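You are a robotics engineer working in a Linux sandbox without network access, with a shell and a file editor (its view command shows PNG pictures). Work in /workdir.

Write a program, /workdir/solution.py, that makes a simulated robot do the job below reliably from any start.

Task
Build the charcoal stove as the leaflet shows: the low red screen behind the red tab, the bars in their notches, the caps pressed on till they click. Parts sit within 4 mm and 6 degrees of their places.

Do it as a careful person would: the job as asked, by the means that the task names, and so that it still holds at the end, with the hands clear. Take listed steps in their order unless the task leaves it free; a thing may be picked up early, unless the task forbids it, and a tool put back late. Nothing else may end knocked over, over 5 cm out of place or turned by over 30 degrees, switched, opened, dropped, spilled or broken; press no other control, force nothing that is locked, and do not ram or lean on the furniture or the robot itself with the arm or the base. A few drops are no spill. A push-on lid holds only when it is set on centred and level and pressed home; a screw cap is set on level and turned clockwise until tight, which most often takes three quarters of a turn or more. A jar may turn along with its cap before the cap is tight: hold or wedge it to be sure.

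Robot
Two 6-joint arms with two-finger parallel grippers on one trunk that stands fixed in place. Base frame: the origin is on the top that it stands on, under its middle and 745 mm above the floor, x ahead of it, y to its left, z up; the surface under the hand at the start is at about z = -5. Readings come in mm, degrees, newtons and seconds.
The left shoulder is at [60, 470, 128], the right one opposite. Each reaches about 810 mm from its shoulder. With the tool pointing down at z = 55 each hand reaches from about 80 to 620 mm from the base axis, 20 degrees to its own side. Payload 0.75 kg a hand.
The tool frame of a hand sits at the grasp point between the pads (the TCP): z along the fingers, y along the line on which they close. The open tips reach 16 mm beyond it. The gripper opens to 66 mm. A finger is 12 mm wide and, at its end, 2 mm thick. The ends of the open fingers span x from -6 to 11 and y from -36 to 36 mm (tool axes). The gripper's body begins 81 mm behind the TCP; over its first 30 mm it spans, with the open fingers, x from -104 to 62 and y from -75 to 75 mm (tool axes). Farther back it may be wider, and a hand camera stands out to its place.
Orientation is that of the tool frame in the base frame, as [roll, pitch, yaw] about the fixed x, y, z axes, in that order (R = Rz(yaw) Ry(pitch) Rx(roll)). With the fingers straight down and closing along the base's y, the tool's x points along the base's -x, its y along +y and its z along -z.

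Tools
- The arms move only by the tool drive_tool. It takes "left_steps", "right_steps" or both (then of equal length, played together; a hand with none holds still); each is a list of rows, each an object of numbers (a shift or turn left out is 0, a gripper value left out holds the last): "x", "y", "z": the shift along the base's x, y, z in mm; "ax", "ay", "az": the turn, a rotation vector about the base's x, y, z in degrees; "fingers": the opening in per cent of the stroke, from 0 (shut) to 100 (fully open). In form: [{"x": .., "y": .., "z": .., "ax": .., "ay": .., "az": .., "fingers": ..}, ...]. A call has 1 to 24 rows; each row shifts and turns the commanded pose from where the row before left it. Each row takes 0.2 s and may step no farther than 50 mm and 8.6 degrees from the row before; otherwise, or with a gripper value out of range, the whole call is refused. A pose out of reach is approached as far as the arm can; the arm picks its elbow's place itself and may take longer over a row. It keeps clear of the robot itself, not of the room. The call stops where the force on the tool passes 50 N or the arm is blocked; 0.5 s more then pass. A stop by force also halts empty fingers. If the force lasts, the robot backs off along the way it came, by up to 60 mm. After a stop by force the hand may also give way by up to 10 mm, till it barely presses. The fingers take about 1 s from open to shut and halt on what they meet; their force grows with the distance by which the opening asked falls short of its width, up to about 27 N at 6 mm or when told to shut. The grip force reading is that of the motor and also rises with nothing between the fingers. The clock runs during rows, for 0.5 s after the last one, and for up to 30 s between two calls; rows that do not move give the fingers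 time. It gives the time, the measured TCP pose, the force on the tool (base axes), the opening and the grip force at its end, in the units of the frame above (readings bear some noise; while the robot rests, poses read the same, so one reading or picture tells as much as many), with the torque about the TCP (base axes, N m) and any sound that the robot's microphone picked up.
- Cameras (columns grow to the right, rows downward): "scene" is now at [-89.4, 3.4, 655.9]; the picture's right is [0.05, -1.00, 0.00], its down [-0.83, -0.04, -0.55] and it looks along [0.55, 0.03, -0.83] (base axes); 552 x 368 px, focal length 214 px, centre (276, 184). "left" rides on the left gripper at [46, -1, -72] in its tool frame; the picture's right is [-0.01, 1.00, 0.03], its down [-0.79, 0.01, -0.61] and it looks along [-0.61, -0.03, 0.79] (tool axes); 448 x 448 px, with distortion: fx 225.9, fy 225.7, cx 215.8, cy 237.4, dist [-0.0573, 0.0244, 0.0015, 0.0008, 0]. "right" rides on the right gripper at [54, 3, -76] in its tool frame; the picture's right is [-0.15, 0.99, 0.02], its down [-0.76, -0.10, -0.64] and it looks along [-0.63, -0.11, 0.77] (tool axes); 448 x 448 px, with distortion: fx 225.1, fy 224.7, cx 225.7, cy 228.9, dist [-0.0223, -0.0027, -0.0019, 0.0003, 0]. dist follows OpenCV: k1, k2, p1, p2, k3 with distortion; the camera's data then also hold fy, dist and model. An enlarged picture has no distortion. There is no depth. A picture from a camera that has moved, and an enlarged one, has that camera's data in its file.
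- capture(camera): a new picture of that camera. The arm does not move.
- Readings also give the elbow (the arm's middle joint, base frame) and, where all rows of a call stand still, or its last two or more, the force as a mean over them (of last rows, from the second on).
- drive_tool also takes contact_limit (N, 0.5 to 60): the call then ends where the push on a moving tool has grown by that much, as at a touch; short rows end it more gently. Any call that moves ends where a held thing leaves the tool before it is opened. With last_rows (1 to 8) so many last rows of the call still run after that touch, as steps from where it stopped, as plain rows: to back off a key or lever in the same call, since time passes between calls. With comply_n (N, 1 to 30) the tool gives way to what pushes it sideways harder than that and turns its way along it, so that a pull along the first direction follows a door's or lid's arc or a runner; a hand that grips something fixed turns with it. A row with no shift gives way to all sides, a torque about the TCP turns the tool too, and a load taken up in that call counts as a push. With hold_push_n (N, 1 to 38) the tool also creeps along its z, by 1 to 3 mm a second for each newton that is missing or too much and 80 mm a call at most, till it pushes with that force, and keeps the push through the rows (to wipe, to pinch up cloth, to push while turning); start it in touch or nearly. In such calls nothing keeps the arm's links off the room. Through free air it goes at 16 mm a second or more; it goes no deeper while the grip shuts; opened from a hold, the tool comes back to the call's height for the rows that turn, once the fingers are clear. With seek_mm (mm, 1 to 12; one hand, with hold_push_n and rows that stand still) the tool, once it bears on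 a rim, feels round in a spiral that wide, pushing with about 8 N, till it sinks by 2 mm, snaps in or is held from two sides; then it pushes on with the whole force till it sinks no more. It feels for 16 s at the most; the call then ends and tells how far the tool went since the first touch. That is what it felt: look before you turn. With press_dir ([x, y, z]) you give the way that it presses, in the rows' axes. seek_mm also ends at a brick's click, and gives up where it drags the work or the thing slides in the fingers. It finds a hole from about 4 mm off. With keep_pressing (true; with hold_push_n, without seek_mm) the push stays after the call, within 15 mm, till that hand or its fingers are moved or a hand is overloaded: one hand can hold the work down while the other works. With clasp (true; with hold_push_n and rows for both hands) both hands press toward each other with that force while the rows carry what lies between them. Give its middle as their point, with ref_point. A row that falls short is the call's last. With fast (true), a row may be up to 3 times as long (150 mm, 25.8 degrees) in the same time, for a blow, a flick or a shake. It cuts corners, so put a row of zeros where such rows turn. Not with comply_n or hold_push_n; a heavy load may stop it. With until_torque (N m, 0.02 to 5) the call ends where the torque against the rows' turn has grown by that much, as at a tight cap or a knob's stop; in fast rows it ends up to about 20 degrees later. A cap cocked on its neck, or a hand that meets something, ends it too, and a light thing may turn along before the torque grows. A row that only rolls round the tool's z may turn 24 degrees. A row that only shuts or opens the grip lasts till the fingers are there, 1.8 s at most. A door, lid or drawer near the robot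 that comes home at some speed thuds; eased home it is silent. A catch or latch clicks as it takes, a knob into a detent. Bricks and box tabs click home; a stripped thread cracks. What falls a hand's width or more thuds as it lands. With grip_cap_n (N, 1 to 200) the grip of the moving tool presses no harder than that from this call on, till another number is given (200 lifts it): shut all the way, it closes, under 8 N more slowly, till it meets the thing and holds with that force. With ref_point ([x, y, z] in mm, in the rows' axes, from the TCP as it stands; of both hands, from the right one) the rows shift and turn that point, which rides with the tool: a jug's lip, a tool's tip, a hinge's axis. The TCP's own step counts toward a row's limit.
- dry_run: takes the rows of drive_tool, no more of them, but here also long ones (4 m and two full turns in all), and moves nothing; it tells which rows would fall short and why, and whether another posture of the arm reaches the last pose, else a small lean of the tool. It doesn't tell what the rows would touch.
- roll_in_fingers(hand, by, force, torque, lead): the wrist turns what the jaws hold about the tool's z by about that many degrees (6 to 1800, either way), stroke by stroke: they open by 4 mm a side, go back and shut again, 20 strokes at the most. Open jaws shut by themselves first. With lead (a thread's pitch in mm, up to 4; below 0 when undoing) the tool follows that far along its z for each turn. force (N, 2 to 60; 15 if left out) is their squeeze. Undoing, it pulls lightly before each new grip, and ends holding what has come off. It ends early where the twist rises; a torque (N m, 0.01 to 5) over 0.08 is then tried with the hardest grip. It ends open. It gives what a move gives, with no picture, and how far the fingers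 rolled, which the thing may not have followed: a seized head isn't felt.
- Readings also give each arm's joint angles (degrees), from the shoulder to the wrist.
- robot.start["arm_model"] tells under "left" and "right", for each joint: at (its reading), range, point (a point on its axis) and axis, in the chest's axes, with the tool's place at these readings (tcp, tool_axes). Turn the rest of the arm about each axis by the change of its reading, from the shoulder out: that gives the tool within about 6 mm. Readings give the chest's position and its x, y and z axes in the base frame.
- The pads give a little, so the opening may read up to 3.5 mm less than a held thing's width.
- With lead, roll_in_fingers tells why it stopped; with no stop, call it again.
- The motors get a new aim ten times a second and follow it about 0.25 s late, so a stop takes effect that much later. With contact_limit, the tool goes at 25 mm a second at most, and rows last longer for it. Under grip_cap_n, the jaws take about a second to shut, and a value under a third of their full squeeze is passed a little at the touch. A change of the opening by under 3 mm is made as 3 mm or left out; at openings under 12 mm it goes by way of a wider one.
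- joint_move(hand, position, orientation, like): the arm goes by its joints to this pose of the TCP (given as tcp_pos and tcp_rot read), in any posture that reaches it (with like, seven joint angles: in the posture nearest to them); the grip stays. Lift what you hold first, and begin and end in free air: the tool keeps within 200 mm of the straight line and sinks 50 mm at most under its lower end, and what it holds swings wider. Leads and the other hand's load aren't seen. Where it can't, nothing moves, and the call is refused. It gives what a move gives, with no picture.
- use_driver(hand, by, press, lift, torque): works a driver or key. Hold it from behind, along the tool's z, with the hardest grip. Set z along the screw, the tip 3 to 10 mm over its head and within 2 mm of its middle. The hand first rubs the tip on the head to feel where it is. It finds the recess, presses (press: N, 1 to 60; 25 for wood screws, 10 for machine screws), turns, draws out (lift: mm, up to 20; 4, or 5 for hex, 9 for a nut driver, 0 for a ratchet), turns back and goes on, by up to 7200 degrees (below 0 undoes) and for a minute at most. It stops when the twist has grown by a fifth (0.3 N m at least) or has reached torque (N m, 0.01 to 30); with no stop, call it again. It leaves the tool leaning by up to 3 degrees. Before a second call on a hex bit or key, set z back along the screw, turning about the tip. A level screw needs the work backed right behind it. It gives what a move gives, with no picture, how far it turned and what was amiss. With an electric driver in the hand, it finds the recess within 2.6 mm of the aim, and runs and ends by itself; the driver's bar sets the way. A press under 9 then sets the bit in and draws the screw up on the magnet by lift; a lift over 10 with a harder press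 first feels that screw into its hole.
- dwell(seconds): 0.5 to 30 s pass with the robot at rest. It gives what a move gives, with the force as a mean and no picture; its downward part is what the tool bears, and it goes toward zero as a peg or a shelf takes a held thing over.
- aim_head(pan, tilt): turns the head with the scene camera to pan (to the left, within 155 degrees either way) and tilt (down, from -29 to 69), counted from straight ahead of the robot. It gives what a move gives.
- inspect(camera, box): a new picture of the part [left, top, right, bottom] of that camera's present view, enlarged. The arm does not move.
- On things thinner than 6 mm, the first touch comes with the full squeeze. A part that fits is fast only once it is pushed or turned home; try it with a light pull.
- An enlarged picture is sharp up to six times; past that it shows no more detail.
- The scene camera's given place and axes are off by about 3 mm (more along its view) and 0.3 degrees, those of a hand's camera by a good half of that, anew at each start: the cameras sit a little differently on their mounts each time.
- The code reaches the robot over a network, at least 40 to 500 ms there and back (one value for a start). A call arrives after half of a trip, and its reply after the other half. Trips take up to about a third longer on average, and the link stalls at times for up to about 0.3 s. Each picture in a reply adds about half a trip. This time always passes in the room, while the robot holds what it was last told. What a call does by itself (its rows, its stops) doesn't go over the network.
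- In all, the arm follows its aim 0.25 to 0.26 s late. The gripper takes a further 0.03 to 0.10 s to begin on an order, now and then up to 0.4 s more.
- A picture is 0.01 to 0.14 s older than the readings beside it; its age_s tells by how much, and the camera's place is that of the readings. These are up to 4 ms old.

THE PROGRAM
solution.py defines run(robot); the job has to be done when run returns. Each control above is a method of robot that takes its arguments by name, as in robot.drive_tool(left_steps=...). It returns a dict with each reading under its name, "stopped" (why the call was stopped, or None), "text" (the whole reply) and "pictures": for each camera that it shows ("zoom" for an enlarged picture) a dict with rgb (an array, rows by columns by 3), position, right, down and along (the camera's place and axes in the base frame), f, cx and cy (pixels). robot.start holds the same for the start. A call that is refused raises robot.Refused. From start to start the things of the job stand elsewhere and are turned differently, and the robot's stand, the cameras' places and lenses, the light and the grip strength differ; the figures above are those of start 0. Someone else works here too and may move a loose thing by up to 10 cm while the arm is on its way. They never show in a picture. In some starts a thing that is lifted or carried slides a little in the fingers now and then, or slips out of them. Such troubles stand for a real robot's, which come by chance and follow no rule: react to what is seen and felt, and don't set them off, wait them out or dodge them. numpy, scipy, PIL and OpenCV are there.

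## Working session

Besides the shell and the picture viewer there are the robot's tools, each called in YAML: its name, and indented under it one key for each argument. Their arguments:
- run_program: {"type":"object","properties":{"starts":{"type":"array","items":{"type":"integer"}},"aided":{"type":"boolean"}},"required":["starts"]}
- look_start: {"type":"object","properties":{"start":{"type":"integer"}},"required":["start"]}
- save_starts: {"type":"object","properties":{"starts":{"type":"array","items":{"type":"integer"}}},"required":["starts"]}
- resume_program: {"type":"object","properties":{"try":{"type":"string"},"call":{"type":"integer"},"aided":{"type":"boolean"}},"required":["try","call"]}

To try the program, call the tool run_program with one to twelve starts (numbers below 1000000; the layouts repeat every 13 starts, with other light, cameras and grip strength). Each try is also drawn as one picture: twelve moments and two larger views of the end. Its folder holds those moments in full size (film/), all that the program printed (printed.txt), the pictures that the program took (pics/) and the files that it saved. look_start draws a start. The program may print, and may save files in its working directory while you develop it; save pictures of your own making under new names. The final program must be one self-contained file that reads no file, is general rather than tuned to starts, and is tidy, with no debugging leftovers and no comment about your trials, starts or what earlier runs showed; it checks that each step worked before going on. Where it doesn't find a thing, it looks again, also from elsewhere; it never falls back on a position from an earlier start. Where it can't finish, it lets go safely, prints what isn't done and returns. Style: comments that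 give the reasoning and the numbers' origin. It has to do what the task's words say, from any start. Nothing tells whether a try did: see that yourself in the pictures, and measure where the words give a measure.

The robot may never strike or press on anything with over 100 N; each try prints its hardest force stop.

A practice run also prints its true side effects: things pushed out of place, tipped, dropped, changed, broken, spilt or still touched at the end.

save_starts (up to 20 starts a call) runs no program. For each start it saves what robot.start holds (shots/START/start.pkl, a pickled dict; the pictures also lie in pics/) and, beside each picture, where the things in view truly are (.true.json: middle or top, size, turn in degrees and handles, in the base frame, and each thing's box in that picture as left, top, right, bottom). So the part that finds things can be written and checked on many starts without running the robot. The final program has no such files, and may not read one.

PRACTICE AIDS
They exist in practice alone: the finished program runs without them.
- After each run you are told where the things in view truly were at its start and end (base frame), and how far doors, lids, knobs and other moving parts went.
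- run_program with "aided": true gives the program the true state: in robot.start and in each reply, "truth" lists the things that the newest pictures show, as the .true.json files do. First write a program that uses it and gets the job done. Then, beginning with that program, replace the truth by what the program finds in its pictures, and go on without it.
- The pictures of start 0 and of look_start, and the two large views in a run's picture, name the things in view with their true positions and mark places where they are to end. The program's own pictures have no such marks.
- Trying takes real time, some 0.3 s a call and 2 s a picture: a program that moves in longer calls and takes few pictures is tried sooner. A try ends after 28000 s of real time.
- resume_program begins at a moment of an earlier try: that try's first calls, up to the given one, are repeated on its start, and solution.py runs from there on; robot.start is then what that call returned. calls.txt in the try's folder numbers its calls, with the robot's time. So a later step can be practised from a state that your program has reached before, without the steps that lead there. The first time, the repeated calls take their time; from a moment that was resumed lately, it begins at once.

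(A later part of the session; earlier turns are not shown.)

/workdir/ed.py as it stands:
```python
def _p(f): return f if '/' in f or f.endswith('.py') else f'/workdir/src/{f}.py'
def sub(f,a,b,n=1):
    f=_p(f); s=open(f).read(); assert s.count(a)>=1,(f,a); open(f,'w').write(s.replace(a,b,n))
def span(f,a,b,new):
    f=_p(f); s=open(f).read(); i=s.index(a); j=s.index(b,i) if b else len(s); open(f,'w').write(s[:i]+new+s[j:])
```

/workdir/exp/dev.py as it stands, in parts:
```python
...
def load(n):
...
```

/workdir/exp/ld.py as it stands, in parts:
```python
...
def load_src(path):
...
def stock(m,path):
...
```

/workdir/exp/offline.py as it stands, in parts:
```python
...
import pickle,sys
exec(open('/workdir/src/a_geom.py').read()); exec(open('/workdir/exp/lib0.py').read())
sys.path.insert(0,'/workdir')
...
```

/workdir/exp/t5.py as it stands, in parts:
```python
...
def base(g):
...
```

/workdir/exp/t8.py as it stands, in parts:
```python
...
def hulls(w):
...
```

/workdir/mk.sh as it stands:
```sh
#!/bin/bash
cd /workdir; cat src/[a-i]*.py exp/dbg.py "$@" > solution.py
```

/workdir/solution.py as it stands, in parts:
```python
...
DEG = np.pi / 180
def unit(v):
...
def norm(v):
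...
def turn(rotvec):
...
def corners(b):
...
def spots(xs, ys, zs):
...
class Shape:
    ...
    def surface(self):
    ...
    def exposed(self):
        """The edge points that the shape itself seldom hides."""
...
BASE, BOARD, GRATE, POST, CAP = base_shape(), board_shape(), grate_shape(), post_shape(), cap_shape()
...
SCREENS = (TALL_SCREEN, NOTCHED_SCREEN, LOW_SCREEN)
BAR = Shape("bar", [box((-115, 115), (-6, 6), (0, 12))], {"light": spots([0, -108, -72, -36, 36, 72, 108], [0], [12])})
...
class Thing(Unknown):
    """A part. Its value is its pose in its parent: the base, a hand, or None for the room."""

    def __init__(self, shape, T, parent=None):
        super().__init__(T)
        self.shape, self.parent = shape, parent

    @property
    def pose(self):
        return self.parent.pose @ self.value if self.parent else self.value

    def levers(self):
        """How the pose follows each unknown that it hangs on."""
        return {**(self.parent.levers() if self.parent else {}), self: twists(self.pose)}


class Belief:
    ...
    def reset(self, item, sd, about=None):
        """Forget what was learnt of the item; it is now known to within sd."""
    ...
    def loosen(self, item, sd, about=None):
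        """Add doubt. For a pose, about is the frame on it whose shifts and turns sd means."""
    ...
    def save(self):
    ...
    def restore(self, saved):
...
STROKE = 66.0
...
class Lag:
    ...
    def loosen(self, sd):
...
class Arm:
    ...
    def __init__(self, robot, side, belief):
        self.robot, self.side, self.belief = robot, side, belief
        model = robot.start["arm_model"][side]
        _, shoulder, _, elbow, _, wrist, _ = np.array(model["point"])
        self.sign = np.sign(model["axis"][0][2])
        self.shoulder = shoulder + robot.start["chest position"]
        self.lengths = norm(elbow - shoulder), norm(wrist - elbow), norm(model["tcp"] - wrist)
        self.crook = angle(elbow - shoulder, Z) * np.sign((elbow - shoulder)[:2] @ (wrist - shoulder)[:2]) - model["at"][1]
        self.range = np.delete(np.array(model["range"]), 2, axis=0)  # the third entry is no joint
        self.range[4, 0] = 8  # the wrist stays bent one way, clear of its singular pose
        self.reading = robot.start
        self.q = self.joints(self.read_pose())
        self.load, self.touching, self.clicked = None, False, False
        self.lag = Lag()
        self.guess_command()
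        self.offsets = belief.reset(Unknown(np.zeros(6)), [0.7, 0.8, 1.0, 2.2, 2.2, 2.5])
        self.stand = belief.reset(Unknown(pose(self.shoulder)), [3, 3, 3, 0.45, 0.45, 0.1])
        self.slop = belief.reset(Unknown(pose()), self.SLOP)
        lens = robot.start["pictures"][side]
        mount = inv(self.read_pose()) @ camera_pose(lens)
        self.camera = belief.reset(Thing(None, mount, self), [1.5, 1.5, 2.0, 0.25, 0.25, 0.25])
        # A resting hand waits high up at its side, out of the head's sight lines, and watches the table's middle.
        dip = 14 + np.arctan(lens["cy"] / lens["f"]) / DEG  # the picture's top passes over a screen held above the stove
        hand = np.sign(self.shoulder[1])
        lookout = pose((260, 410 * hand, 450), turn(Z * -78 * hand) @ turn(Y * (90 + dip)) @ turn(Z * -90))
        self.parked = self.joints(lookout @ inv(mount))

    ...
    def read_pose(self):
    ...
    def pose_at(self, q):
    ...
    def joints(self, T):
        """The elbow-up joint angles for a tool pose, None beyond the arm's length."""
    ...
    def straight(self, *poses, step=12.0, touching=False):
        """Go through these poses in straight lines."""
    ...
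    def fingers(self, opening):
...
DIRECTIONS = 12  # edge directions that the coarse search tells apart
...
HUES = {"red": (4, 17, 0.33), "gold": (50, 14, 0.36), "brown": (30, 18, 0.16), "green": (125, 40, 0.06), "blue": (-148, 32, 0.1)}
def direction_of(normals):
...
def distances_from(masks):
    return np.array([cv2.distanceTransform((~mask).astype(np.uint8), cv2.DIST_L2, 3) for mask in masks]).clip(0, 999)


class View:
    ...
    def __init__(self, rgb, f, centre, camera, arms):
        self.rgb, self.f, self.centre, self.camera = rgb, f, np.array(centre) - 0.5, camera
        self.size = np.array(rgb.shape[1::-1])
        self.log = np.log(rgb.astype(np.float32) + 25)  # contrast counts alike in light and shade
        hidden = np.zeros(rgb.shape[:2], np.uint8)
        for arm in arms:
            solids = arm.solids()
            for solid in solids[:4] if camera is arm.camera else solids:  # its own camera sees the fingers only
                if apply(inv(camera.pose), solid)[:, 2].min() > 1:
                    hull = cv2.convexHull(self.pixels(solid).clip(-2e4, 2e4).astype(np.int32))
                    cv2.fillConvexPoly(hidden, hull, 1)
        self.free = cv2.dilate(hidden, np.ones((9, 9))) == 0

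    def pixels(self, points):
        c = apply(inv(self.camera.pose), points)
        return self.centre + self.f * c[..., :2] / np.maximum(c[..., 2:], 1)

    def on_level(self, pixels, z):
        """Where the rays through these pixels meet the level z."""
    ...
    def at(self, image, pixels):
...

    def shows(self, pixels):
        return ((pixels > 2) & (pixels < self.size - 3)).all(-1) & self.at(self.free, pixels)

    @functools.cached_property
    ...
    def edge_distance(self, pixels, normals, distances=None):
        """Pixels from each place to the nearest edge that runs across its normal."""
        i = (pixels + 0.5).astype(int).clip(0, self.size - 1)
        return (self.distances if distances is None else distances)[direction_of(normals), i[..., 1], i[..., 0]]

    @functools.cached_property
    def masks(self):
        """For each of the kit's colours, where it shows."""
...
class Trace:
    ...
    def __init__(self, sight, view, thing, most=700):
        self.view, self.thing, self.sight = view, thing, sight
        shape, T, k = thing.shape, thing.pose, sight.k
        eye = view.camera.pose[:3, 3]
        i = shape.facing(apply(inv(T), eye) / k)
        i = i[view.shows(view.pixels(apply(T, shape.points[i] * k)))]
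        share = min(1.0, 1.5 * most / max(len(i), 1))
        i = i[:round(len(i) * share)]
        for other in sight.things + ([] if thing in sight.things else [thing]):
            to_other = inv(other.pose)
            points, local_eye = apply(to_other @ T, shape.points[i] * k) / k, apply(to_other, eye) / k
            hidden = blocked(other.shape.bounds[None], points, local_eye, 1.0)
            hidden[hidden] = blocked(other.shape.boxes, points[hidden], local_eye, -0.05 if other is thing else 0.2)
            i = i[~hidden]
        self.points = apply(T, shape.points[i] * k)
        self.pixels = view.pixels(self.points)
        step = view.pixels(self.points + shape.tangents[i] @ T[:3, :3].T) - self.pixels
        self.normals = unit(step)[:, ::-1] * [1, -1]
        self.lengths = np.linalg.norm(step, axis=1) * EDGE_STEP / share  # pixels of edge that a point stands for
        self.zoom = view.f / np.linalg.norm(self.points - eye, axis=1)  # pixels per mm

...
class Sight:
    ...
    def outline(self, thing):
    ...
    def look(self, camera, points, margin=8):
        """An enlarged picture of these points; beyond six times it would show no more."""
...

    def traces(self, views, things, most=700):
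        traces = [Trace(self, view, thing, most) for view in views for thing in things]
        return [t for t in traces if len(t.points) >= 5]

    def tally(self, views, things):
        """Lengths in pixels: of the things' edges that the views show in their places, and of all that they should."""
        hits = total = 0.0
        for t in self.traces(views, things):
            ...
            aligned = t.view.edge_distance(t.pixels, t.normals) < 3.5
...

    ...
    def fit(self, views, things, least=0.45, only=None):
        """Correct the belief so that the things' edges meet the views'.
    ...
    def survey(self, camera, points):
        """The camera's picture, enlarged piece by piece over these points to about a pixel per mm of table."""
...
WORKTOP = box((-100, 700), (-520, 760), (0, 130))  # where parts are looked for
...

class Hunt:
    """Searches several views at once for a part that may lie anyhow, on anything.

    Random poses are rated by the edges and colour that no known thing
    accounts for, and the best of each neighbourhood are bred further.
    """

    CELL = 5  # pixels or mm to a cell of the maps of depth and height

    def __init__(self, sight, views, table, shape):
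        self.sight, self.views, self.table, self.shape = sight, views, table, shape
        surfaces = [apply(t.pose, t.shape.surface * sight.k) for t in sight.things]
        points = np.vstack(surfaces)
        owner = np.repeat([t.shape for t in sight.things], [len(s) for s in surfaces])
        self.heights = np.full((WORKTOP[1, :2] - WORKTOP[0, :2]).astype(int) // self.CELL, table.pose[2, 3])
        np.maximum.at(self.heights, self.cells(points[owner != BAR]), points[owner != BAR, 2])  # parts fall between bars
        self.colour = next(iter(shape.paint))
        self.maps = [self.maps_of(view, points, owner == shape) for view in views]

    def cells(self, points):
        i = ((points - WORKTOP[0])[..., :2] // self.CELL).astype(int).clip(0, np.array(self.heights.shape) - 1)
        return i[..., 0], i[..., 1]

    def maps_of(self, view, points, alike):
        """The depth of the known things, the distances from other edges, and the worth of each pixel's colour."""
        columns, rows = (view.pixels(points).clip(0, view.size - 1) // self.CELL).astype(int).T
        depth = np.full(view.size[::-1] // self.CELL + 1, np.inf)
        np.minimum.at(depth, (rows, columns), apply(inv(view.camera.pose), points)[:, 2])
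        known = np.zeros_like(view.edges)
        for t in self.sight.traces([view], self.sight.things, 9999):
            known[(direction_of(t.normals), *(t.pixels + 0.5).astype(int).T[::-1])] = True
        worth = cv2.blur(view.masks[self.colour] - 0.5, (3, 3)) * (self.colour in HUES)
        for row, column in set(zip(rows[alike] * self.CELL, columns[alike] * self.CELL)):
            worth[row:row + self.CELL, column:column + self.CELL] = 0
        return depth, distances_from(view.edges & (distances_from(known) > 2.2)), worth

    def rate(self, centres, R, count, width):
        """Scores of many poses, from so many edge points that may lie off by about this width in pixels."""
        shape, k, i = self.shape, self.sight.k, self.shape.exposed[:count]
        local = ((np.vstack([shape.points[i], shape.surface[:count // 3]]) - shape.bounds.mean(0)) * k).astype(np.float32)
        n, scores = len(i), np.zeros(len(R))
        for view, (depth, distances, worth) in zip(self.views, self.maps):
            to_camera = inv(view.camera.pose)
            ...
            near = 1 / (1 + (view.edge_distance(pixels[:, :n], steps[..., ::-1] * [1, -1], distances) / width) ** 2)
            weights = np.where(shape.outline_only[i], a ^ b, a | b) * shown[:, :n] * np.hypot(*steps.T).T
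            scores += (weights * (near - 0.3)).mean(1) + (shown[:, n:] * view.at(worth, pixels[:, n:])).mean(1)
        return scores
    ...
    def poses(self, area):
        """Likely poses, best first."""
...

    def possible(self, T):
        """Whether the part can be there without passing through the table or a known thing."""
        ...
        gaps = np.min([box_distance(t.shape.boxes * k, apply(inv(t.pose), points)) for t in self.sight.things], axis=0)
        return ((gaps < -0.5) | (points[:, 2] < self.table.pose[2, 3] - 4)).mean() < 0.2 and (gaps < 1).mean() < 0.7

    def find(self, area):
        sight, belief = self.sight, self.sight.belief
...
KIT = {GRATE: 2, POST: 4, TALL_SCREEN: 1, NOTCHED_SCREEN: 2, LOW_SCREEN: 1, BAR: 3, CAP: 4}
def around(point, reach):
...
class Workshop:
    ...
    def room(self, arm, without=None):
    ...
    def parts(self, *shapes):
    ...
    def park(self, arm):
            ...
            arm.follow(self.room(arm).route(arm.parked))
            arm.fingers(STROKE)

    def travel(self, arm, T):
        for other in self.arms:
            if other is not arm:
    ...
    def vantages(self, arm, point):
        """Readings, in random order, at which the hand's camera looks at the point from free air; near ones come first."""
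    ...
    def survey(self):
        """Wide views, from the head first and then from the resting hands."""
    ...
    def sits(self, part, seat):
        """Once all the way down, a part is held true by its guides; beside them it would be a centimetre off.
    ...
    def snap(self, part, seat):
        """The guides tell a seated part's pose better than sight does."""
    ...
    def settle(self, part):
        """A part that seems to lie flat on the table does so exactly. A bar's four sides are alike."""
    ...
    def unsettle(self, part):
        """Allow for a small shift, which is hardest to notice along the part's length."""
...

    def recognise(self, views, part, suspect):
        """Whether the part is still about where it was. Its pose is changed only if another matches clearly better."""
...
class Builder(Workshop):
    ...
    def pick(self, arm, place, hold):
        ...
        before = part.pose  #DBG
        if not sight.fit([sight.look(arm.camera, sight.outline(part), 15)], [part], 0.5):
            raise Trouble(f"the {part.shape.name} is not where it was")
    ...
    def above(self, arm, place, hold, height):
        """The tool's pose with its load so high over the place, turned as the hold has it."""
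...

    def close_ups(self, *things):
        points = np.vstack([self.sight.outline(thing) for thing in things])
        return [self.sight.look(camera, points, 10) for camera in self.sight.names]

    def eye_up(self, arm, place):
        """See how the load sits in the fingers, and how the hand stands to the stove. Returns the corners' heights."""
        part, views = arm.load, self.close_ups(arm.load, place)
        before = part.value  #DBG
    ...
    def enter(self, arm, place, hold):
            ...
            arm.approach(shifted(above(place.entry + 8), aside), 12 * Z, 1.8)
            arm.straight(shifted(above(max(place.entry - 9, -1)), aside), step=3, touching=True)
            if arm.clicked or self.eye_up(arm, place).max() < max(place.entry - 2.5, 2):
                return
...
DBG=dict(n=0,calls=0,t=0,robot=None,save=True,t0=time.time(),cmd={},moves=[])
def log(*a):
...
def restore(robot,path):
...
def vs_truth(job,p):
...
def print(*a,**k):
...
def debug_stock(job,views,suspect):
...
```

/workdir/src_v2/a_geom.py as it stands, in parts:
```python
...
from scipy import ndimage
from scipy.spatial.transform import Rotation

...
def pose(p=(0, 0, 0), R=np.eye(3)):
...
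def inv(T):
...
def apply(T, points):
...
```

```bash
cd /workdir && cat > /tmp/e.py <<'E'
from ed import *
# geometry
s=open('src/a_geom.py').read().rstrip('\n')
s=s.replace('from scipy.spatial.transform','from scipy.spatial import ConvexHull\nfrom scipy.spatial.transform')
open('src/a_geom.py','w').write(s+'''


def behind(faces, points, eye, grow):
    """Which points are hidden from the eye by the convex solid with these face planes, grown by so much."""
    a, b = (p @ faces[:, :3].T + faces[:, 3] - grow for p in (points, eye))
    t = a / np.where(a == b, 1, a - b)
    return (np.where(a > 0, t, 0).max(1) < np.where(b > 0, t, 1).min(1)) & ~((a > 0) & (b > 0)).any(1)


''')
sub('e_vision','''    return np.array([cv2.distanceTransform((~mask).astype(np.uint8), cv2.DIST_L2, 3) for mask in masks]).clip(0, 999)
''','''    """For each mask, every pixel's distance from it, as bytes that count quarter pixels."""
    return np.array([np.uint8(4 * cv2.distanceTransform(np.uint8(~mask), cv2.DIST_L2, 3).clip(0, 63)) for mask in masks])
''')
sub('e_vision','''[direction_of(normals), i[..., 1], i[..., 0]]
''','''[direction_of(normals), i[..., 1], i[..., 0]] / np.float32(4)
''')
span('e_vision','        hidden = np.zeros(rgb.shape[:2], np.uint8)','    def pixels','''        hidden, self.hulls = np.zeros(rgb.shape[:2], np.uint8), []
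        for arm in arms:
            solids = arm.solids()
            for solid in solids[:4] if camera is arm.camera else solids:  # its own camera sees the fingers only
                self.hulls.append(ConvexHull(solid).equations)
                if apply(inv(camera.pose), solid)[:, 2].min() > 1:
                    cv2.fillConvexPoly(hidden, cv2.convexHull(self.pixels(solid).clip(-2e4, 2e4).astype(np.int32)), 1)
        self.free = cv2.dilate(hidden, np.ones((9, 9))) == 0  # where no arm shows

''')
sub('e_vision','''    def shows(self, pixels):
        return ((pixels > 2) & (pixels < self.size - 3)).all(-1) & self.at(self.free, pixels)
''','''    def frames(self, pixels):
        return ((pixels > 2) & (pixels < self.size - 3)).all(-1)

    def shows(self, pixels):
        return self.frames(pixels) & self.at(self.free, pixels)

    def sees(self, points):
        """Which points are in the picture and not behind an arm."""
        pixels = self.pixels(points)
        seen = self.frames(pixels)
        i = np.flatnonzero(seen & ~self.at(self.free, pixels))
        for faces in self.hulls if len(i) else ():
            seen[i] &= ~behind(faces, points[i], self.camera.pose[:3, 3], 1.5)
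        return seen
''')
sub('e_vision','i = i[view.shows(view.pixels(apply(T, shape.points[i] * k)))]','i = i[view.sees(apply(T, shape.points[i] * k))]')
sub('e_vision','''    def traces(self, views''','''    def close_ups(self, *things):
        points = np.vstack([self.outline(thing) for thing in things])
        return [self.look(camera, points, 10) for camera in self.names]

    def traces(self, views''')
span('i_build','    def close_ups','    def eye_up','')
sub('i_build','self.close_ups(','self.sight.close_ups(',9)
# arm
sub('d_arm','''        self.q = self.joints(self.read_pose())
        self.load''','''        self.q = self.read_joints()
        self.load''')
sub('d_arm','''        self.q = self.joints(self.read_pose())
        if self.q is None:
            self.q = np.delete(self.reading[self.side + "_joint angles"], 2)
''','''        self.q = self.read_joints()
''')
sub('d_arm','''    @property
    def opening''','''    def read_joints(self):
        """The pose is read more finely than the angles, but tells them badly while the elbow is nearly straight."""
        angles, q = np.delete(self.reading[self.side + "_joint angles"], 2), self.joints(self.read_pose())
        return q if q is not None and abs(q - angles).max() < 0.5 else angles

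    @property
    def opening''')
sub('h_shop','''            arm.fingers(STROKE)

''','''            arm.fingers(STROKE)
            self.belief.loosen(arm.slop, 6 * arm.SLOP)  # the arm is calibrated for working postures, not for this one

''')
sub('i_build','above(max(place.entry - 9, -1))','above(max(place.entry - 11, -1))')
sub('i_build','max(place.entry - 2.5, 2):','max(place.entry - 6.5, 4):  # past the chamfers')
E
PYTHONPATH=. python3 /tmp/e.py; python3 - <<'E'
import pickle,numpy as np,sys
sys.path.insert(0,'/workdir/exp')
from ld import *
import os; os.system('/workdir/mk.sh')
m=load_src('/workdir/solution.py')
job,_,_,_=stock(m,'/workdir/runs/024_start20/stock90.pkl')
d=[]
for c,k,r in pickle.load(open('/workdir/runs/024_start20/moves.pkl','rb')):
    for a in job.arms:
        a.reading=r; d.append(a.joints(a.read_pose())-np.delete(r[a.side+'_joint angles'],2))
print(abs(np.array(d)).max(0).round(2).tolist())
E
```

```text
[0.14, 0.18, 0.3, 0.26, 0.22, 0.22]
```

```bash
cd /workdir && cat > /tmp/e.py <<'E'
from ed import *
sub('d_arm','.max() < 0.5 else angles','.max() < 0.8 else angles')
sub('f_find','''        """The depth of the known things, the distances from other edges, and the worth of each pixel's colour."""''',
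'''        """The depth of the known things, the distances from other edges, their local mean, and the worth of each pixel's colour."""''')
sub('f_find','''        return depth, distances_from(view.edges & (distances_from(known) > 2.2)), worth
''','''        distances = distances_from(view.edges & (distances_from(known) > 8))
        chance = cv2.blur(sum(1 / (1 + (d / np.float32(12)) ** 2) for d in distances) / DIRECTIONS, (35, 35))
        return depth, distances, 3 * np.sqrt(1 / chance - 1), worth
''')
sub('f_find','(depth, distances, worth) in','(depth, distances, usual, worth) in')
sub('f_find','''            weights = np.where(shape.outline_only[i]''','''            chance = np.maximum(0.3, 1 / (1 + (view.at(usual, pixels[:, :n]) / width) ** 2))  # in clutter, anything matches
            weights = np.where(shape.outline_only[i]''')
sub('f_find','(near - 0.3)','(near - chance)')
sub('f_find','''        shape, k, i = self.shape, self.sight.k, self.shape.exposed[:count]
''','''        if len(R) > 1000:
            return np.concatenate([self.rate(centres[j:j + 1000], R[j:j + 1000], count, width) for j in range(0, len(R), 1000)])
        shape, k, i = self.shape, self.sight.k, self.shape.exposed[:count]
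''')
span('f_find','    def find(self, area):','','''    def verified(self, views, poses, least):
        """The poses that can be fitted to the views, by the length of edge that speaks for them less that against."""
        sight, belief, middle = self.sight, self.sight.belief, pose(self.shape.bounds.mean(0))
        found, before = [], belief.save()
        for T in poses:
            part = belief.reset(Thing(self.shape, T), [2.5, 2.5, 2.5, 3, 3, 3], about=middle)
            if self.possible(T) and sight.fit(views, [part], least, only=[part]) and self.possible(part.pose):
                hits, total = sight.tally(views, [part])
                found.append((2 * hits - total, part.pose))
                log("  candidate", self.shape.name, apply(part.pose, middle[:3, 3]), part.pose[:3, 2], round(total), hits / total)  #DBG
            belief.restore(before)
        return [T for _, T in sorted(found, key=lambda f: -f[0])]

    def find(self, area, hints):
        """The part's pose or None. Close-ups confirm it, and tell which way up it is."""
        middle = pose(self.shape.points.mean(0) * self.sight.k)
        for T in self.verified(self.views, hints + self.poses(area), 0.5)[:3]:
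            twins = [T @ middle @ pose(R=turn(axis * 180)) @ inv(middle) for axis in (0 * X, X)]
            for found in self.verified(self.sight.close_ups(Thing(self.shape, T)), twins, 0.66):
                return found
        return None


''')
span('h_shop','    def recognise(self','','''    def recognise(self, views, part):
        """Whether the part is still about where it was. Its pose is changed only if another matches clearly better."""
        hits, total = self.sight.tally(views, [part])
        if total < 100:  # hidden
            return True
        saved = self.belief.save()
        self.unsettle(part)
        moved = self.sight.fit(views, [part], max(0.75, hits / total + 0.05), only=[part])
        if not moved:
            self.belief.restore(saved)
        log("stock", part.shape.name, part.pose[:3, 3], round(total), hits / total, moved, vs_truth(self, part))  #DBG
        return moved or hits > 0.45 * total

    def hunt(self, views, area, lost):
        """Search for the missing parts, also where the lost ones were. Tells whether any are missing still."""
        for shape, count in KIT.items():
            hints = [part.pose for part in lost if part.shape is shape]
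            while len(self.parts(shape)) < count and (T := Hunt(self.sight, views, self.table, shape).find(area, hints)) is not None:
                part = Thing(shape, T)
                self.settle(part)
                self.sight.things.append(part)
                self.strays.add(part)
                log("hunted", part.shape.name, part.pose[:3, 3], part.pose[:3, 2], vs_truth(self, part))  #DBG
        return len(self.parts(*KIT)) < sum(KIT.values())

    def take_stock(self, suspect=None):
        """See where all the parts are now, and which seats are filled.

        The suspect is sought afresh: shifted by a rung or by its own width, a part still matches its old pose fairly well.
        """
        sight, views = self.sight, list(self.survey())
        sight.fit(views, [self.base] + [seat.part for seat in self.seats if seat.part], 0.3)
        debug_stock(self, views, suspect)  #DBG
        lost = [part for part in self.parts(*KIT) if part is suspect or not self.recognise(views, part)]
        sight.things = [thing for thing in sight.things if thing not in lost]
        spot = (suspect or self.base).pose[:3, 3] * [1, 1, 0]
        missing = self.hunt(views, around(spot, 180), lost) and self.hunt(views, WORKTOP, lost)
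        # What is inside or behind something shows only to a hand that comes over it.
        for point, arm in itertools.product([spot, self.base.pose[:3, 3]], self.arms):
            q = next(self.vantages(arm, point), None) if missing else None
            if q is not None:
                self.travel(arm, arm.pose_at(q))
                missing = self.hunt([self.overview, sight.look(arm.camera, corners(around(point, 180)))], around(point, 180), lost)
        for seat in self.seats:
            seat.part = None
            for part in self.parts(seat.shape):
                if self.sits(part, seat):
                    self.snap(part, seat)


''')
sub('i_build','sight.outline(part), 15)], [part], 0.5)','sight.outline(part), 15)], [part], 0.7)')
E
PYTHONPATH=. python3 /tmp/e.py; ./mk.sh; cat > exp/hunt_test.py <<'E'
from ld import *
import time,glob,resource
m=load_src('/workdir/solution.py'); globals().update({k:v for k,v in m.__dict__.items() if not k.startswith('__')}); print=m._print
m.log=lambda *a: None
rng=np.random.default_rng(1)
for s in sys.argv[1:]:
    f=min(glob.glob(f'/workdir/runs/024_start{s}/stock*.pkl'),key=lambda f:(len(f),f))
    job,suspect,views,truths=stock(m,f); out=[]
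    for shape in (CAP,CAP,POST,BAR,GRATE,SCREENS[int(s)%3]):
        ps=job.parts(shape); p=ps[rng.integers(len(ps))]; job.sight.things.remove(p)
        t=time.time(); h=Hunt(job.sight,views,job.table,shape); mid=shape.bounds.mean(0)*job.k
        P=h.poses(around(p.pose[:3,3]+np.r_[rng.uniform(-80,80,2),0],180)); V=h.verified(views,P,0.5)
        d=lambda T:norm(apply(T,mid)-apply(p.pose,mid))
        out.append(f"{shape.name[:5]} {next((i for i,T in enumerate(P) if d(T)<10),None)}/{next((i for i,T in enumerate(V) if d(T)<10),None)}/{len(V)} d{d(V[0]) if V else -1:.0f} {time.time()-t:.0f}s")
        job.sight.things.append(p)
    print(s,' | '.join(out),resource.getrusage(resource.RUSAGE_SELF).ru_maxrss//1000,flush=True)
E
cd exp; export OMP_NUM_THREADS=1 OPENBLAS_NUM_THREADS=1; (python3 hunt_test.py 14 16 17 18 19 > /tmp/h1.txt 2>&1 & python3 hunt_test.py 20 21 22 23 24 25 > /tmp/h2.txt 2>&1; wait; cat /tmp/h1.txt /tmp/h2.txt)
```

```text
Still running in the background as job /tmp/bash_jobs.1000/37f3f4dc8059 (pid 5824).
```

```bash
cat /tmp/h1.txt /tmp/h2.txt
```

```text
14 cap 0/0/12 d1 19s | cap 0/0/5 d0 18s | post None/None/2 d162 18s | bar 0/0/6 d1 18s | grate 0/0/2 d1 20s | low s 4/0/4 d2 19s 586
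16 cap 0/0/5 d1 19s | cap 0/5/10 d179 19s | post None/None/4 d142 20s | bar 0/0/7 d0 20s | grate 0/0/3 d0 21s | notch 8/0/2 d3 20s 700
17 cap 0/0/12 d1 19s | cap 0/0/11 d0 18s | post None/None/10 d342 19s | bar 0/0/9 d1 19s | grate 0/0/3 d1 20s | low s None/0/3 d3 18s 750
18 cap 0/0/6 d1 19s | cap 0/0/7 d1 18s | post None/None/3 d268 20s | bar 0/0/10 d1 19s | grate 0/0/3 d0 19s | tall  None/None/0 d-1 19s 803
19 cap 0/0/12 d1 19s | cap 0/0/5 d0 18s | post None/None/8 d391 19s | bar 0/0/4 d1 19s | grate 0/0/2 d0 20s | notch 2/0/3 d3 19s 846
20 cap None/None/9 d249 19s | cap 0/0/4 d1 19s | post None/None/0 d-1 19s | bar 0/0/11 d2 19s | grate 0/0/2 d4 21s | low s 0/0/6 d8 19s 696
21 cap 0/0/5 d9 18s | cap 0/0/12 d1 19s | post None/None/2 d159 20s | bar 0/0/7 d0 20s | grate 0/0/3 d0 21s | tall  None/None/12 d39 20s 762
22 cap 0/0/5 d1 19s | cap 0/0/5 d1 17s | post None/None/11 d371 19s | bar 0/0/7 d1 19s | grate 0/0/3 d0 20s | notch 2/0/6 d2 19s 831
23 cap 0/0/6 d0 20s | cap 0/0/7 d0 19s | post None/None/1 d200 20s | bar 0/0/11 d0 20s | grate 0/0/6 d0 19s | low s 7/0/6 d2 18s 843
24 cap 0/0/10 d1 19s | cap 0/0/5 d1 18s | post None/None/3 d119 19s | bar None/None/11 d30 19s | grate 0/0/3 d0 20s | tall  None/None/12 d62 19s 843
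```

```bash
cd /workdir && kill -- -$(cat /tmp/bash_jobs.1000/37f3f4dc8059/pid) 2>/dev/null; cat > exp/t33.py <<'E'
from ld import *
import time,glob
from PIL import Image
m=load_src('/workdir/solution.py'); globals().update({k:v for k,v in m.__dict__.items() if not k.startswith('__')}); print=m._print
def changes(old,C0,view,level):
    K=lambda v:np.array([[v.f,0,v.centre[0]],[0,v.f,v.centre[1]],[0,0,1]])
    P=spots([150,450],[-150,250],[level]); c=apply(inv(C0),P)
    H=cv2.getPerspectiveTransform(np.float32(old.centre+old.f*c[:,:2]/c[:,2:]),np.float32(view.pixels(P)))
    a=cv2.GaussianBlur(cv2.warpPerspective(old.log,H,tuple(view.size),borderMode=cv2.BORDER_REPLICATE),(0,0),1); b=cv2.GaussianBlur(view.log,(0,0),1)
    b=b-np.median((b-a)[::9,::9],axis=(0,1))
    k=np.ones((5,5))
    d=np.maximum(b-cv2.dilate(a,k),cv2.erode(a,k)-b).max(2)
    return d
j0,_,v0,_=stock(m,f'/workdir/runs/{sys.argv[1]}/stock{sys.argv[2]}.pkl'); j1,_,v1,_=stock(m,f'/workdir/runs/{sys.argv[1]}/stock{sys.argv[3]}.pkl')
ims=[]
for a,b in zip(v0,v1):
    d=changes(a,a.camera.pose,b,30); im=b.rgb.copy(); im[d>0.06]=(255,255,0); im[d>0.12]=(255,0,0); im[~b.free]//=2
    ims.append(cv2.resize(im,None,fx=560/im.shape[0],fy=560/im.shape[0],interpolation=cv2.INTER_AREA))
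Image.fromarray(np.hstack(ims)).save('/tmp/m.png')
E
cd exp; python3 t33.py 024_start14 89 775
```

```text
(no output)
```

View /tmp/m.png

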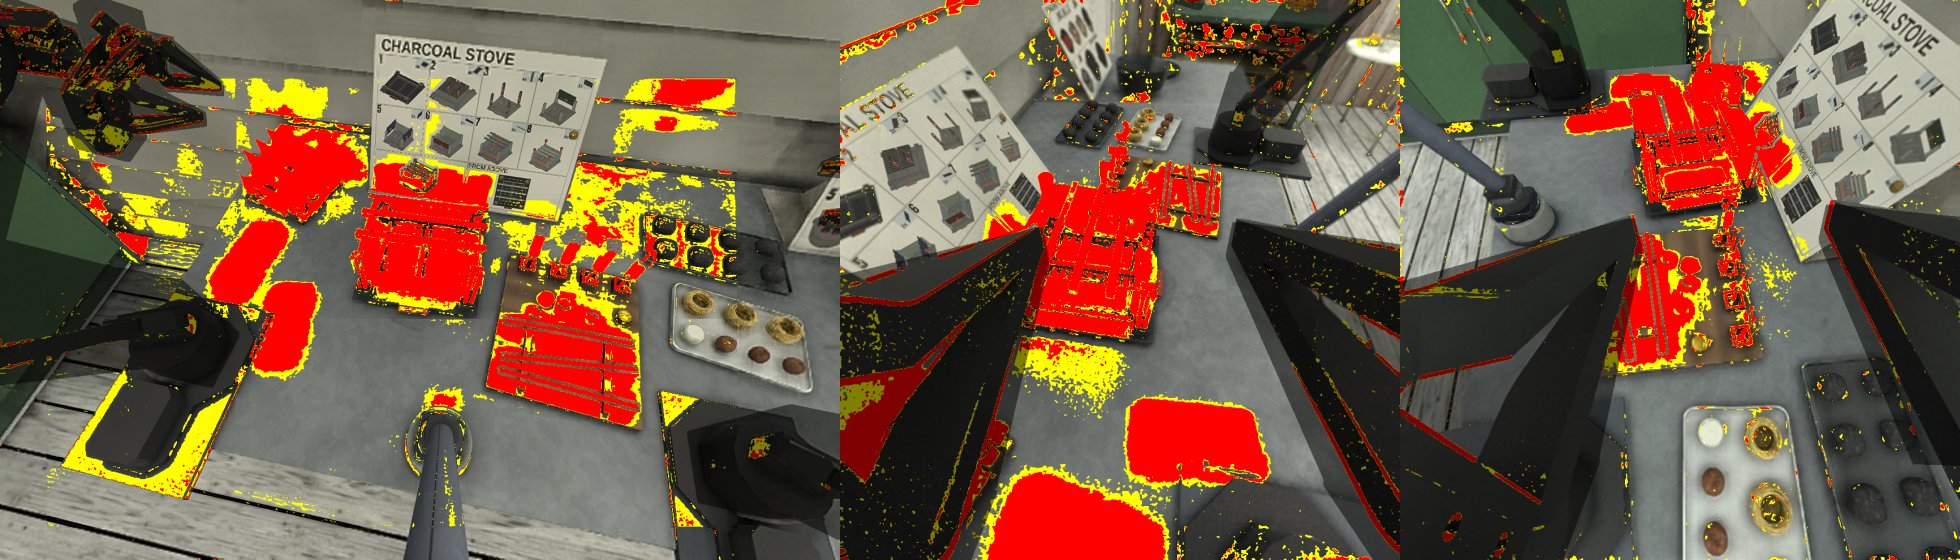

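```bash
cd /workdir && cat > /tmp/e.py <<'E'
from ed import *
sub('e_vision','''    def tally(self''','''    def other_edges(self, view, things, backdrop=None):
        """The view's edges, without those of these things and of a backdrop."""
        marks = [(direction_of(t.normals), t.pixels) for t in self.traces([view], things, 9999)]
        marks += [(backdrop[0], view.pixels(backdrop[1]))] if backdrop else []
        known = np.zeros_like(view.edges)
        for directions, pixels in marks:
            columns, rows = (pixels + 0.5).astype(int).clip(0, view.size - 1).T
            known[directions, rows, columns] = True
        return view.edges & (distances_from(known) > 2 * 4)

    def backdrop(self, view, parts):
        """The edges that will stay when the parts are gone, as directions and rough places in the room."""
        directions, rows, columns = np.nonzero(self.other_edges(view, parts))
        return directions, view.on_level(np.c_[columns, rows], 20)

    def tally(self''')
span('f_find','class Hunt:','    def possible','''class Hunt:
    """Searches several views at once for a part that may lie anyhow, on anything.

    Random poses are rated by the edges and colour that nothing known accounts
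    for, and the best of each neighbourhood are bred further.
    """

    CELL = 5  # pixels to a cell of the depth map

    def __init__(self, sight, views, table, shape, backdrops):
        self.sight, self.views, self.floor, self.shape = sight, views, table.pose[2, 3], shape
        self.middle = shape.bounds.mean(0) * sight.k
        self.seeds, self.maps = zip(*[self.maps_of(view, backdrops.get(view.camera)) for view in views])

    def maps_of(self, view, backdrop):
        """The unexplained edges' pixels; then the known things' depth, the distances from those edges, and each pixel's worth by colour."""
        sight, colour = self.sight, next(iter(self.shape.paint))
        depth = np.full(view.size[::-1] // self.CELL + 1, np.inf, np.float32)
        worth = cv2.blur(view.masks[colour] - np.float32(0.5), (3, 3)) * (colour in HUES)
        for thing in sight.things:
            points = apply(thing.pose, thing.shape.surface * sight.k)
            columns, rows = (view.pixels(points).clip(0, view.size - 1) // self.CELL).astype(int).T
            np.minimum.at(depth, (rows, columns), apply(inv(view.camera.pose), points)[:, 2])
            for row, column in set(zip(rows * self.CELL, columns * self.CELL)) if thing.shape is self.shape else ():
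                worth[row:row + self.CELL, column:column + self.CELL] = 0
        edges = sight.other_edges(view, sight.things, backdrop) & view.free
        return np.argwhere(edges & (cv2.dilate(worth, np.ones((7, 7))) >= 0)), (depth, distances_from(edges), worth)

    def rate(self, centres, R, count, width):
        """Scores of many poses, from so many edge points that may lie off by about this width in pixels."""
        if len(R) > 1000:
            return np.concatenate([self.rate(centres[j:j + 1000], R[j:j + 1000], count, width) for j in range(0, len(R), 1000)])
        shape, i = self.shape, self.shape.exposed[:count]
        local = np.float32(np.vstack([shape.points[i], shape.surface[:count // 3]]) * self.sight.k - self.middle)
        n, scores = len(i), np.zeros(len(R))
        for view, (depth, distances, worth) in zip(self.views, self.maps):
            to_camera = np.float32(inv(view.camera.pose))
            axes, origins = to_camera[:3, :3] @ np.float32(R), np.float32(apply(to_camera, centres))
            x, y, z = (axes[:, a] @ local.T + origins[:, a:a + 1] for a in range(3))
            x, y = x / np.maximum(z, 1), y / np.maximum(z, 1)
            columns, rows = (np.int32(ray * float(view.f) + float(centre + 0.5)).clip(0, size - 1)
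                             for ray, centre, size in zip((x, y), view.centre, view.size.tolist()))
            shown = view.free[rows, columns] & (z < depth[rows // self.CELL, columns // self.CELL] + 12)
            eyes = -np.einsum("nij,ni->nj", axes, origins)
            a, b = (eyes @ normals[i].T > (normals[i] * local[:n]).sum(1) for normals in shape.normals)
            dx, dy, dz = (axes[:, a] @ np.float32(shape.tangents[i].T) for a in range(3))
            dx, dy = dx - x[:, :n] * dz, dy - y[:, :n] * dz
            away = distances[direction_of(np.stack([dy, -dx], -1)), rows[:, :n], columns[:, :n]] / np.float32(4 * width)
            lengths = np.where(shape.outline_only[i], a ^ b, a | b) * shown[:, :n] * np.hypot(dx, dy)
            scores += (lengths * (1 / (1 + away ** 2) - 0.3)).mean(1) + (shown[:, n:] * worth[rows[:, n:], columns[:, n:]]).mean(1)
        return scores

    def scatter(self, view, seeds, area, count=20000):
        """Random poses, mostly level and low down, that each lay one of the part's edges along an edge in the view."""
        shape, k, random = self.shape, self.sight.k, self.sight.random
        heading = np.where(random.random(count) < 0.7, 90 * random.integers(0, 4, count), random.uniform(0, 360, count)) * DEG
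        lean = 90 * np.maximum(random.uniform(-0.5, 1, count), 0) ** 2
        R = (Rotation.from_rotvec(Z * random.uniform(0, 360, (count, 1)), degrees=True).as_matrix()
             @ Rotation.from_rotvec(np.c_[lean * np.cos(heading), lean * np.sin(heading), 0 * lean], degrees=True).as_matrix()
             @ random.choice(shape.rests, count))
        seeds, i = random.choice(seeds, count), random.choice(shape.exposed, count)
        levers, tangents = (np.einsum("nij,nj->ni", R, v) for v in (shape.points[i] * k - self.middle, shape.tangents[i]))
        heights = self.floor + abs(R[:, 2]) @ (shape.bounds[1] * k - self.middle) + 150 * random.random(count) ** 4
        points = view.on_level(seeds[:, :0:-1], (heights + levers[:, 2])[:, None])
        along = direction_of((view.pixels(points + tangents) - view.pixels(points))[:, ::-1] * [1, -1]) == seeds[:, 0]
        keep = along & ((points - levers > area[0]) & (points - levers < area[1]))[:, :2].all(1)
        return (points - levers)[keep], R[keep]

    def poses(self, area):
        """Likely poses, best first."""
        random, eye = self.sight.random, self.views[0].camera.pose[:3, 3]
        size = (self.shape.bounds[1] - self.shape.bounds[0]) * self.sight.k
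        radii = np.hypot(np.roll(size, 1), np.roll(size, 2)) / 2  # about each axis
        batches = []
        for view, seeds, rounds in zip(self.views, self.seeds, (20, 8, 8)):
            spot, reach = view.on_level(seeds[:, :0:-1], self.floor + 50), size.max() / 2 + 100
            seeds = seeds[((spot > area[0] - reach) & (spot < area[1] + reach))[:, :2].all(1)]
            batches += [self.scatter(view, seeds, area) for _ in range(rounds) if len(seeds)]
        if not any(len(R) for _, R in batches):
            return []
        centres, R = map(np.concatenate, zip(*batches))
        scores = self.rate(centres, R, 45, 5)
        for width, keep in zip(np.geomspace(6, 1.5, 14), np.geomspace(400, 8, 14).astype(int)):
            order = np.argsort(-scores)
            kinds = np.c_[centres // 25, np.round(R[:, :, 2])][order]
            best = order[np.sort(np.unique(kinds @ random.random(6), return_index=True)[1])[:keep]]
            brood = 8000 // len(best)
            noise = random.normal(size=(len(best), brood, 7)) * width * (random.random((len(best), brood, 7)) < 0.4)
            noise *= np.linspace(0, 1.5, brood)[:, None]  # the first of a brood is its parent
            noise, R, centres = noise.reshape(-1, 7), np.repeat(R[best], brood, 0), np.repeat(centres[best], brood, 0)
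            centres = centres + np.einsum("nij,nj->ni", R, noise[:, :3] * (0.7 + size / 120)) + 2 * noise[:, 6:] * unit(centres - eye)
            R = R @ Rotation.from_rotvec(noise[:, 3:6] / radii).as_matrix()
            scores = self.rate(centres, R, int(40 + 250 / width), width)
            fittest = scores.reshape(-1, brood).argmax(1) + brood * np.arange(len(best))
            centres, R, scores = centres[fittest], R[fittest], scores[fittest]
        self.scores = np.sort(scores)[::-1]  #DBG
        return [pose(centres[i], R[i]) @ pose(-self.middle) for i in np.argsort(-scores)]

''')
sub('f_find','self.table.pose[2, 3] - 4','self.floor - 4')
sub('f_find','self.sight, self.sight.belief, pose(self.shape.bounds.mean(0))','self.sight, self.sight.belief, pose(self.middle)')
sub('e_vision','''        self.free = cv2.dilate(hidden, np.ones((9, 9))) == 0  # where no arm shows
''','''        self.free = cv2.dilate(hidden, np.ones((9, 9)), borderValue=1) == 0  # away from the arms and the picture's rim
''')
span('e_vision','    def frames(self','    def sees','''    def shows(self, pixels):
        return self.at(self.free, pixels)

''')
sub('e_vision','seen = self.frames(pixels)','seen = ((pixels > 3) & (pixels < self.size - 4)).all(1)')
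E
PYTHONPATH=. python3 /tmp/e.py; ./mk.sh; cat > exp/hunt_test.py <<'E'
from ld import *
import time,glob,resource,os
m=load_src('/workdir/solution.py'); globals().update({k:v for k,v in m.__dict__.items() if not k.startswith('__')}); print=m._print
m.log=lambda *a: None
rng=np.random.default_rng(1)
for s in sys.argv[1:]:
    fs=sorted(glob.glob(f'/workdir/runs/024_start{s}/stock*.pkl'),key=lambda f:(len(f),f))
    job,suspect,views,truths=stock(m,fs[0]); bd=[job.sight.backdrop(v,job.parts(*KIT)) for v in views]
    job,suspect,views,truths=stock(m,fs[1]); out=[]
    job.sight.fit(views,[job.base],0.3)
    bd={v.camera:b for v,b in zip(views,bd)} if not os.environ.get('NOBD') else {}
    for shape in (None,CAP,POST,BAR,GRATE,SCREENS[int(s)%3]):
        if shape is None and suspect is None: continue
        p=suspect if shape is None else (ps:=job.parts(shape))[rng.integers(len(ps))]; shape=p.shape; job.sight.things.remove(p)
        t=time.time(); h=Hunt(job.sight,views,job.table,shape,bd); mid=shape.bounds.mean(0)*job.k; t1=time.time()-t
        P=h.poses(around(p.pose[:3,3]+np.r_[rng.uniform(-60,60,2),0],180)); V=h.verified(views,P,0.5)
        d=lambda T:norm(apply(T,mid)-apply(p.pose,mid))
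        if p is suspect and V: p.value,p.parent=V[0],None; m.DBG['truth']=[x for tr in truths for x in tr]; out.append(vs_truth(job,p))
        wrong=[sc for sc,T in zip(h.scores,P) if d(T)>25]
        out.append(f"{shape.name[:5]} {next((i for i,T in enumerate(P) if d(T)<10),None)}/{next((i for i,T in enumerate(V) if d(T)<10),None)}/{len(V)} d{d(V[0]) if V else -1:.0f} {h.scores[0]:.2f}v{max(wrong,default=0):.2f} {time.time()-t:.0f}s")
        job.sight.things.append(p)
    print(s,' | '.join(out),round(t1,1),resource.getrusage(resource.RUSAGE_SELF).ru_maxrss//1000,flush=True)
E
cd exp; export OMP_NUM_THREADS=1 OPENBLAS_NUM_THREADS=1; (timeout 540 python3 hunt_test.py 14 16 17 18 19 > /tmp/h1.txt 2>&1 & timeout 540 python3 hunt_test.py 20 21 22 24 25 > /tmp/h2.txt 2>&1; wait; cat /tmp/h1.txt /tmp/h2.txt)
```

```text
14 est-true [-1.4  2.5 -3.6] yaw -14.7 tilt 177.8/0 | cap 0/0/6 d0 1.88v0.07 4s | cap 0/0/8 d1 1.15v0.00 3s | post None/1/3 d180 0.23v0.23 4s | bar None/None/6 d12 0.88v0.33 4s | grate 1/0/3 d6 0.21v0.21 4s | low s 0/1/8 d11 1.09v0.48 4s 0.8 553
16 cap 0/0/8 d0 1.70v0.00 4s | post None/None/5 d140 0.27v0.27 4s | bar 0/0/6 d0 0.50v0.44 4s | grate None/None/2 d131 0.25v0.25 4s | notch 0/0/2 d0 1.22v0.79 4s 0.8 713
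17 cap 0/0/8 d0 1.68v0.00 4s | post None/None/4 d83 0.22v0.22 4s | bar 0/0/6 d1 0.37v0.30 4s | grate 0/0/2 d0 0.20v0.18 4s | low s None/None/8 d12 0.78v0.48 4s 0.7 747
18 est-true [ 2.5 -2.4 -0.7] yaw -0.2 tilt 0.1/0 | grate 0/0/3 d0 0.74v0.35 4s | cap 0/0/8 d1 1.66v0.00 3s | post 0/0/5 d2 0.25v0.20 4s | bar 0/0/8 d1 1.04v0.64 4s | grate 0/0/3 d0 0.85v0.25 4s | tall  None/None/0 d-1 1.11v1.11 4s 0.9 932
19 cap 0/0/6 d0 1.73v0.00 4s | post 6/0/4 d8 0.20v0.20 4s | bar 0/0/4 d0 0.55v0.24 4s | grate 2/0/1 d0 0.20v0.20 4s | notch 0/0/4 d5 0.90v0.63 4s 0.8 932
20 est-true [ 2.9  3.1 -7.5] yaw -1.4 tilt 179.6/0 | post 0/0/3 d0 0.36v0.34 5s | cap None/None/5 d132 1.51v1.51 4s | post 1/0/2 d1 0.32v0.32 4s | bar 0/0/7 d1 1.08v0.77 4s | grate 0/0/2 d1 0.44v0.30 5s | low s 0/0/3 d7 1.05v0.42 4s 1.0 662
21 est-true [-4.3  1.5 -0.1] yaw 0.2 tilt 0.0/0 | grate 0/0/2 d0 0.94v0.26 5s | cap 0/0/6 d0 1.44v0.00 4s | post 0/0/8 d0 0.44v0.22 4s | bar 0/0/8 d1 1.17v0.57 4s | grate 0/0/5 d0 0.98v0.51 4s | tall  None/None/8 d65 1.16v1.16 4s 0.8 765
22 est-true [1.9 3.8 0.9] yaw 0.3 tilt 0.6/0 | tall  0/0/3 d0 1.60v1.21 4s | cap 0/0/7 d1 1.76v0.00 4s | post 0/0/4 d1 0.38v0.25 4s | bar 0/0/8 d2 0.96v0.81 4s | grate 0/0/3 d0 0.47v0.22 4s | notch 6/0/1 d1 0.44v0.44 3s 0.9 850
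24 est-true [-19.8 298.5  71.3] yaw -3.8 tilt 70.3/0 | bar 2/0/2 d0 0.18v0.18 4s | cap 0/0/8 d1 1.17v0.00 3s | post None/None/1 d12 0.21v0.21 4s | est-true [100.1 408.   12.2] yaw -7.9 tilt 15.0/0 | bar 0/0/1 d0 0.23v0.17 4s | grate 0/0/2 d0 0.32v0.19 4s | tall  6/0/3 d5 1.43v1.21 4s 0.8 850
25 est-true [-2.7 -1.6 -0.2] yaw 0.4 tilt 0.2/0 | grate 0/0/3 d0 0.93v0.55 4s | cap 1/0/7 d1 1.44v1.44 3s | post 0/0/5 d1 0.25v0.12 4s | bar 0/0/8 d0 1.12v0.82 4s | grate 0/0/2 d0 0.60v0.23 4s | notch 0/0/5 d1 0.65v0.54 4s 0.9 1022
```

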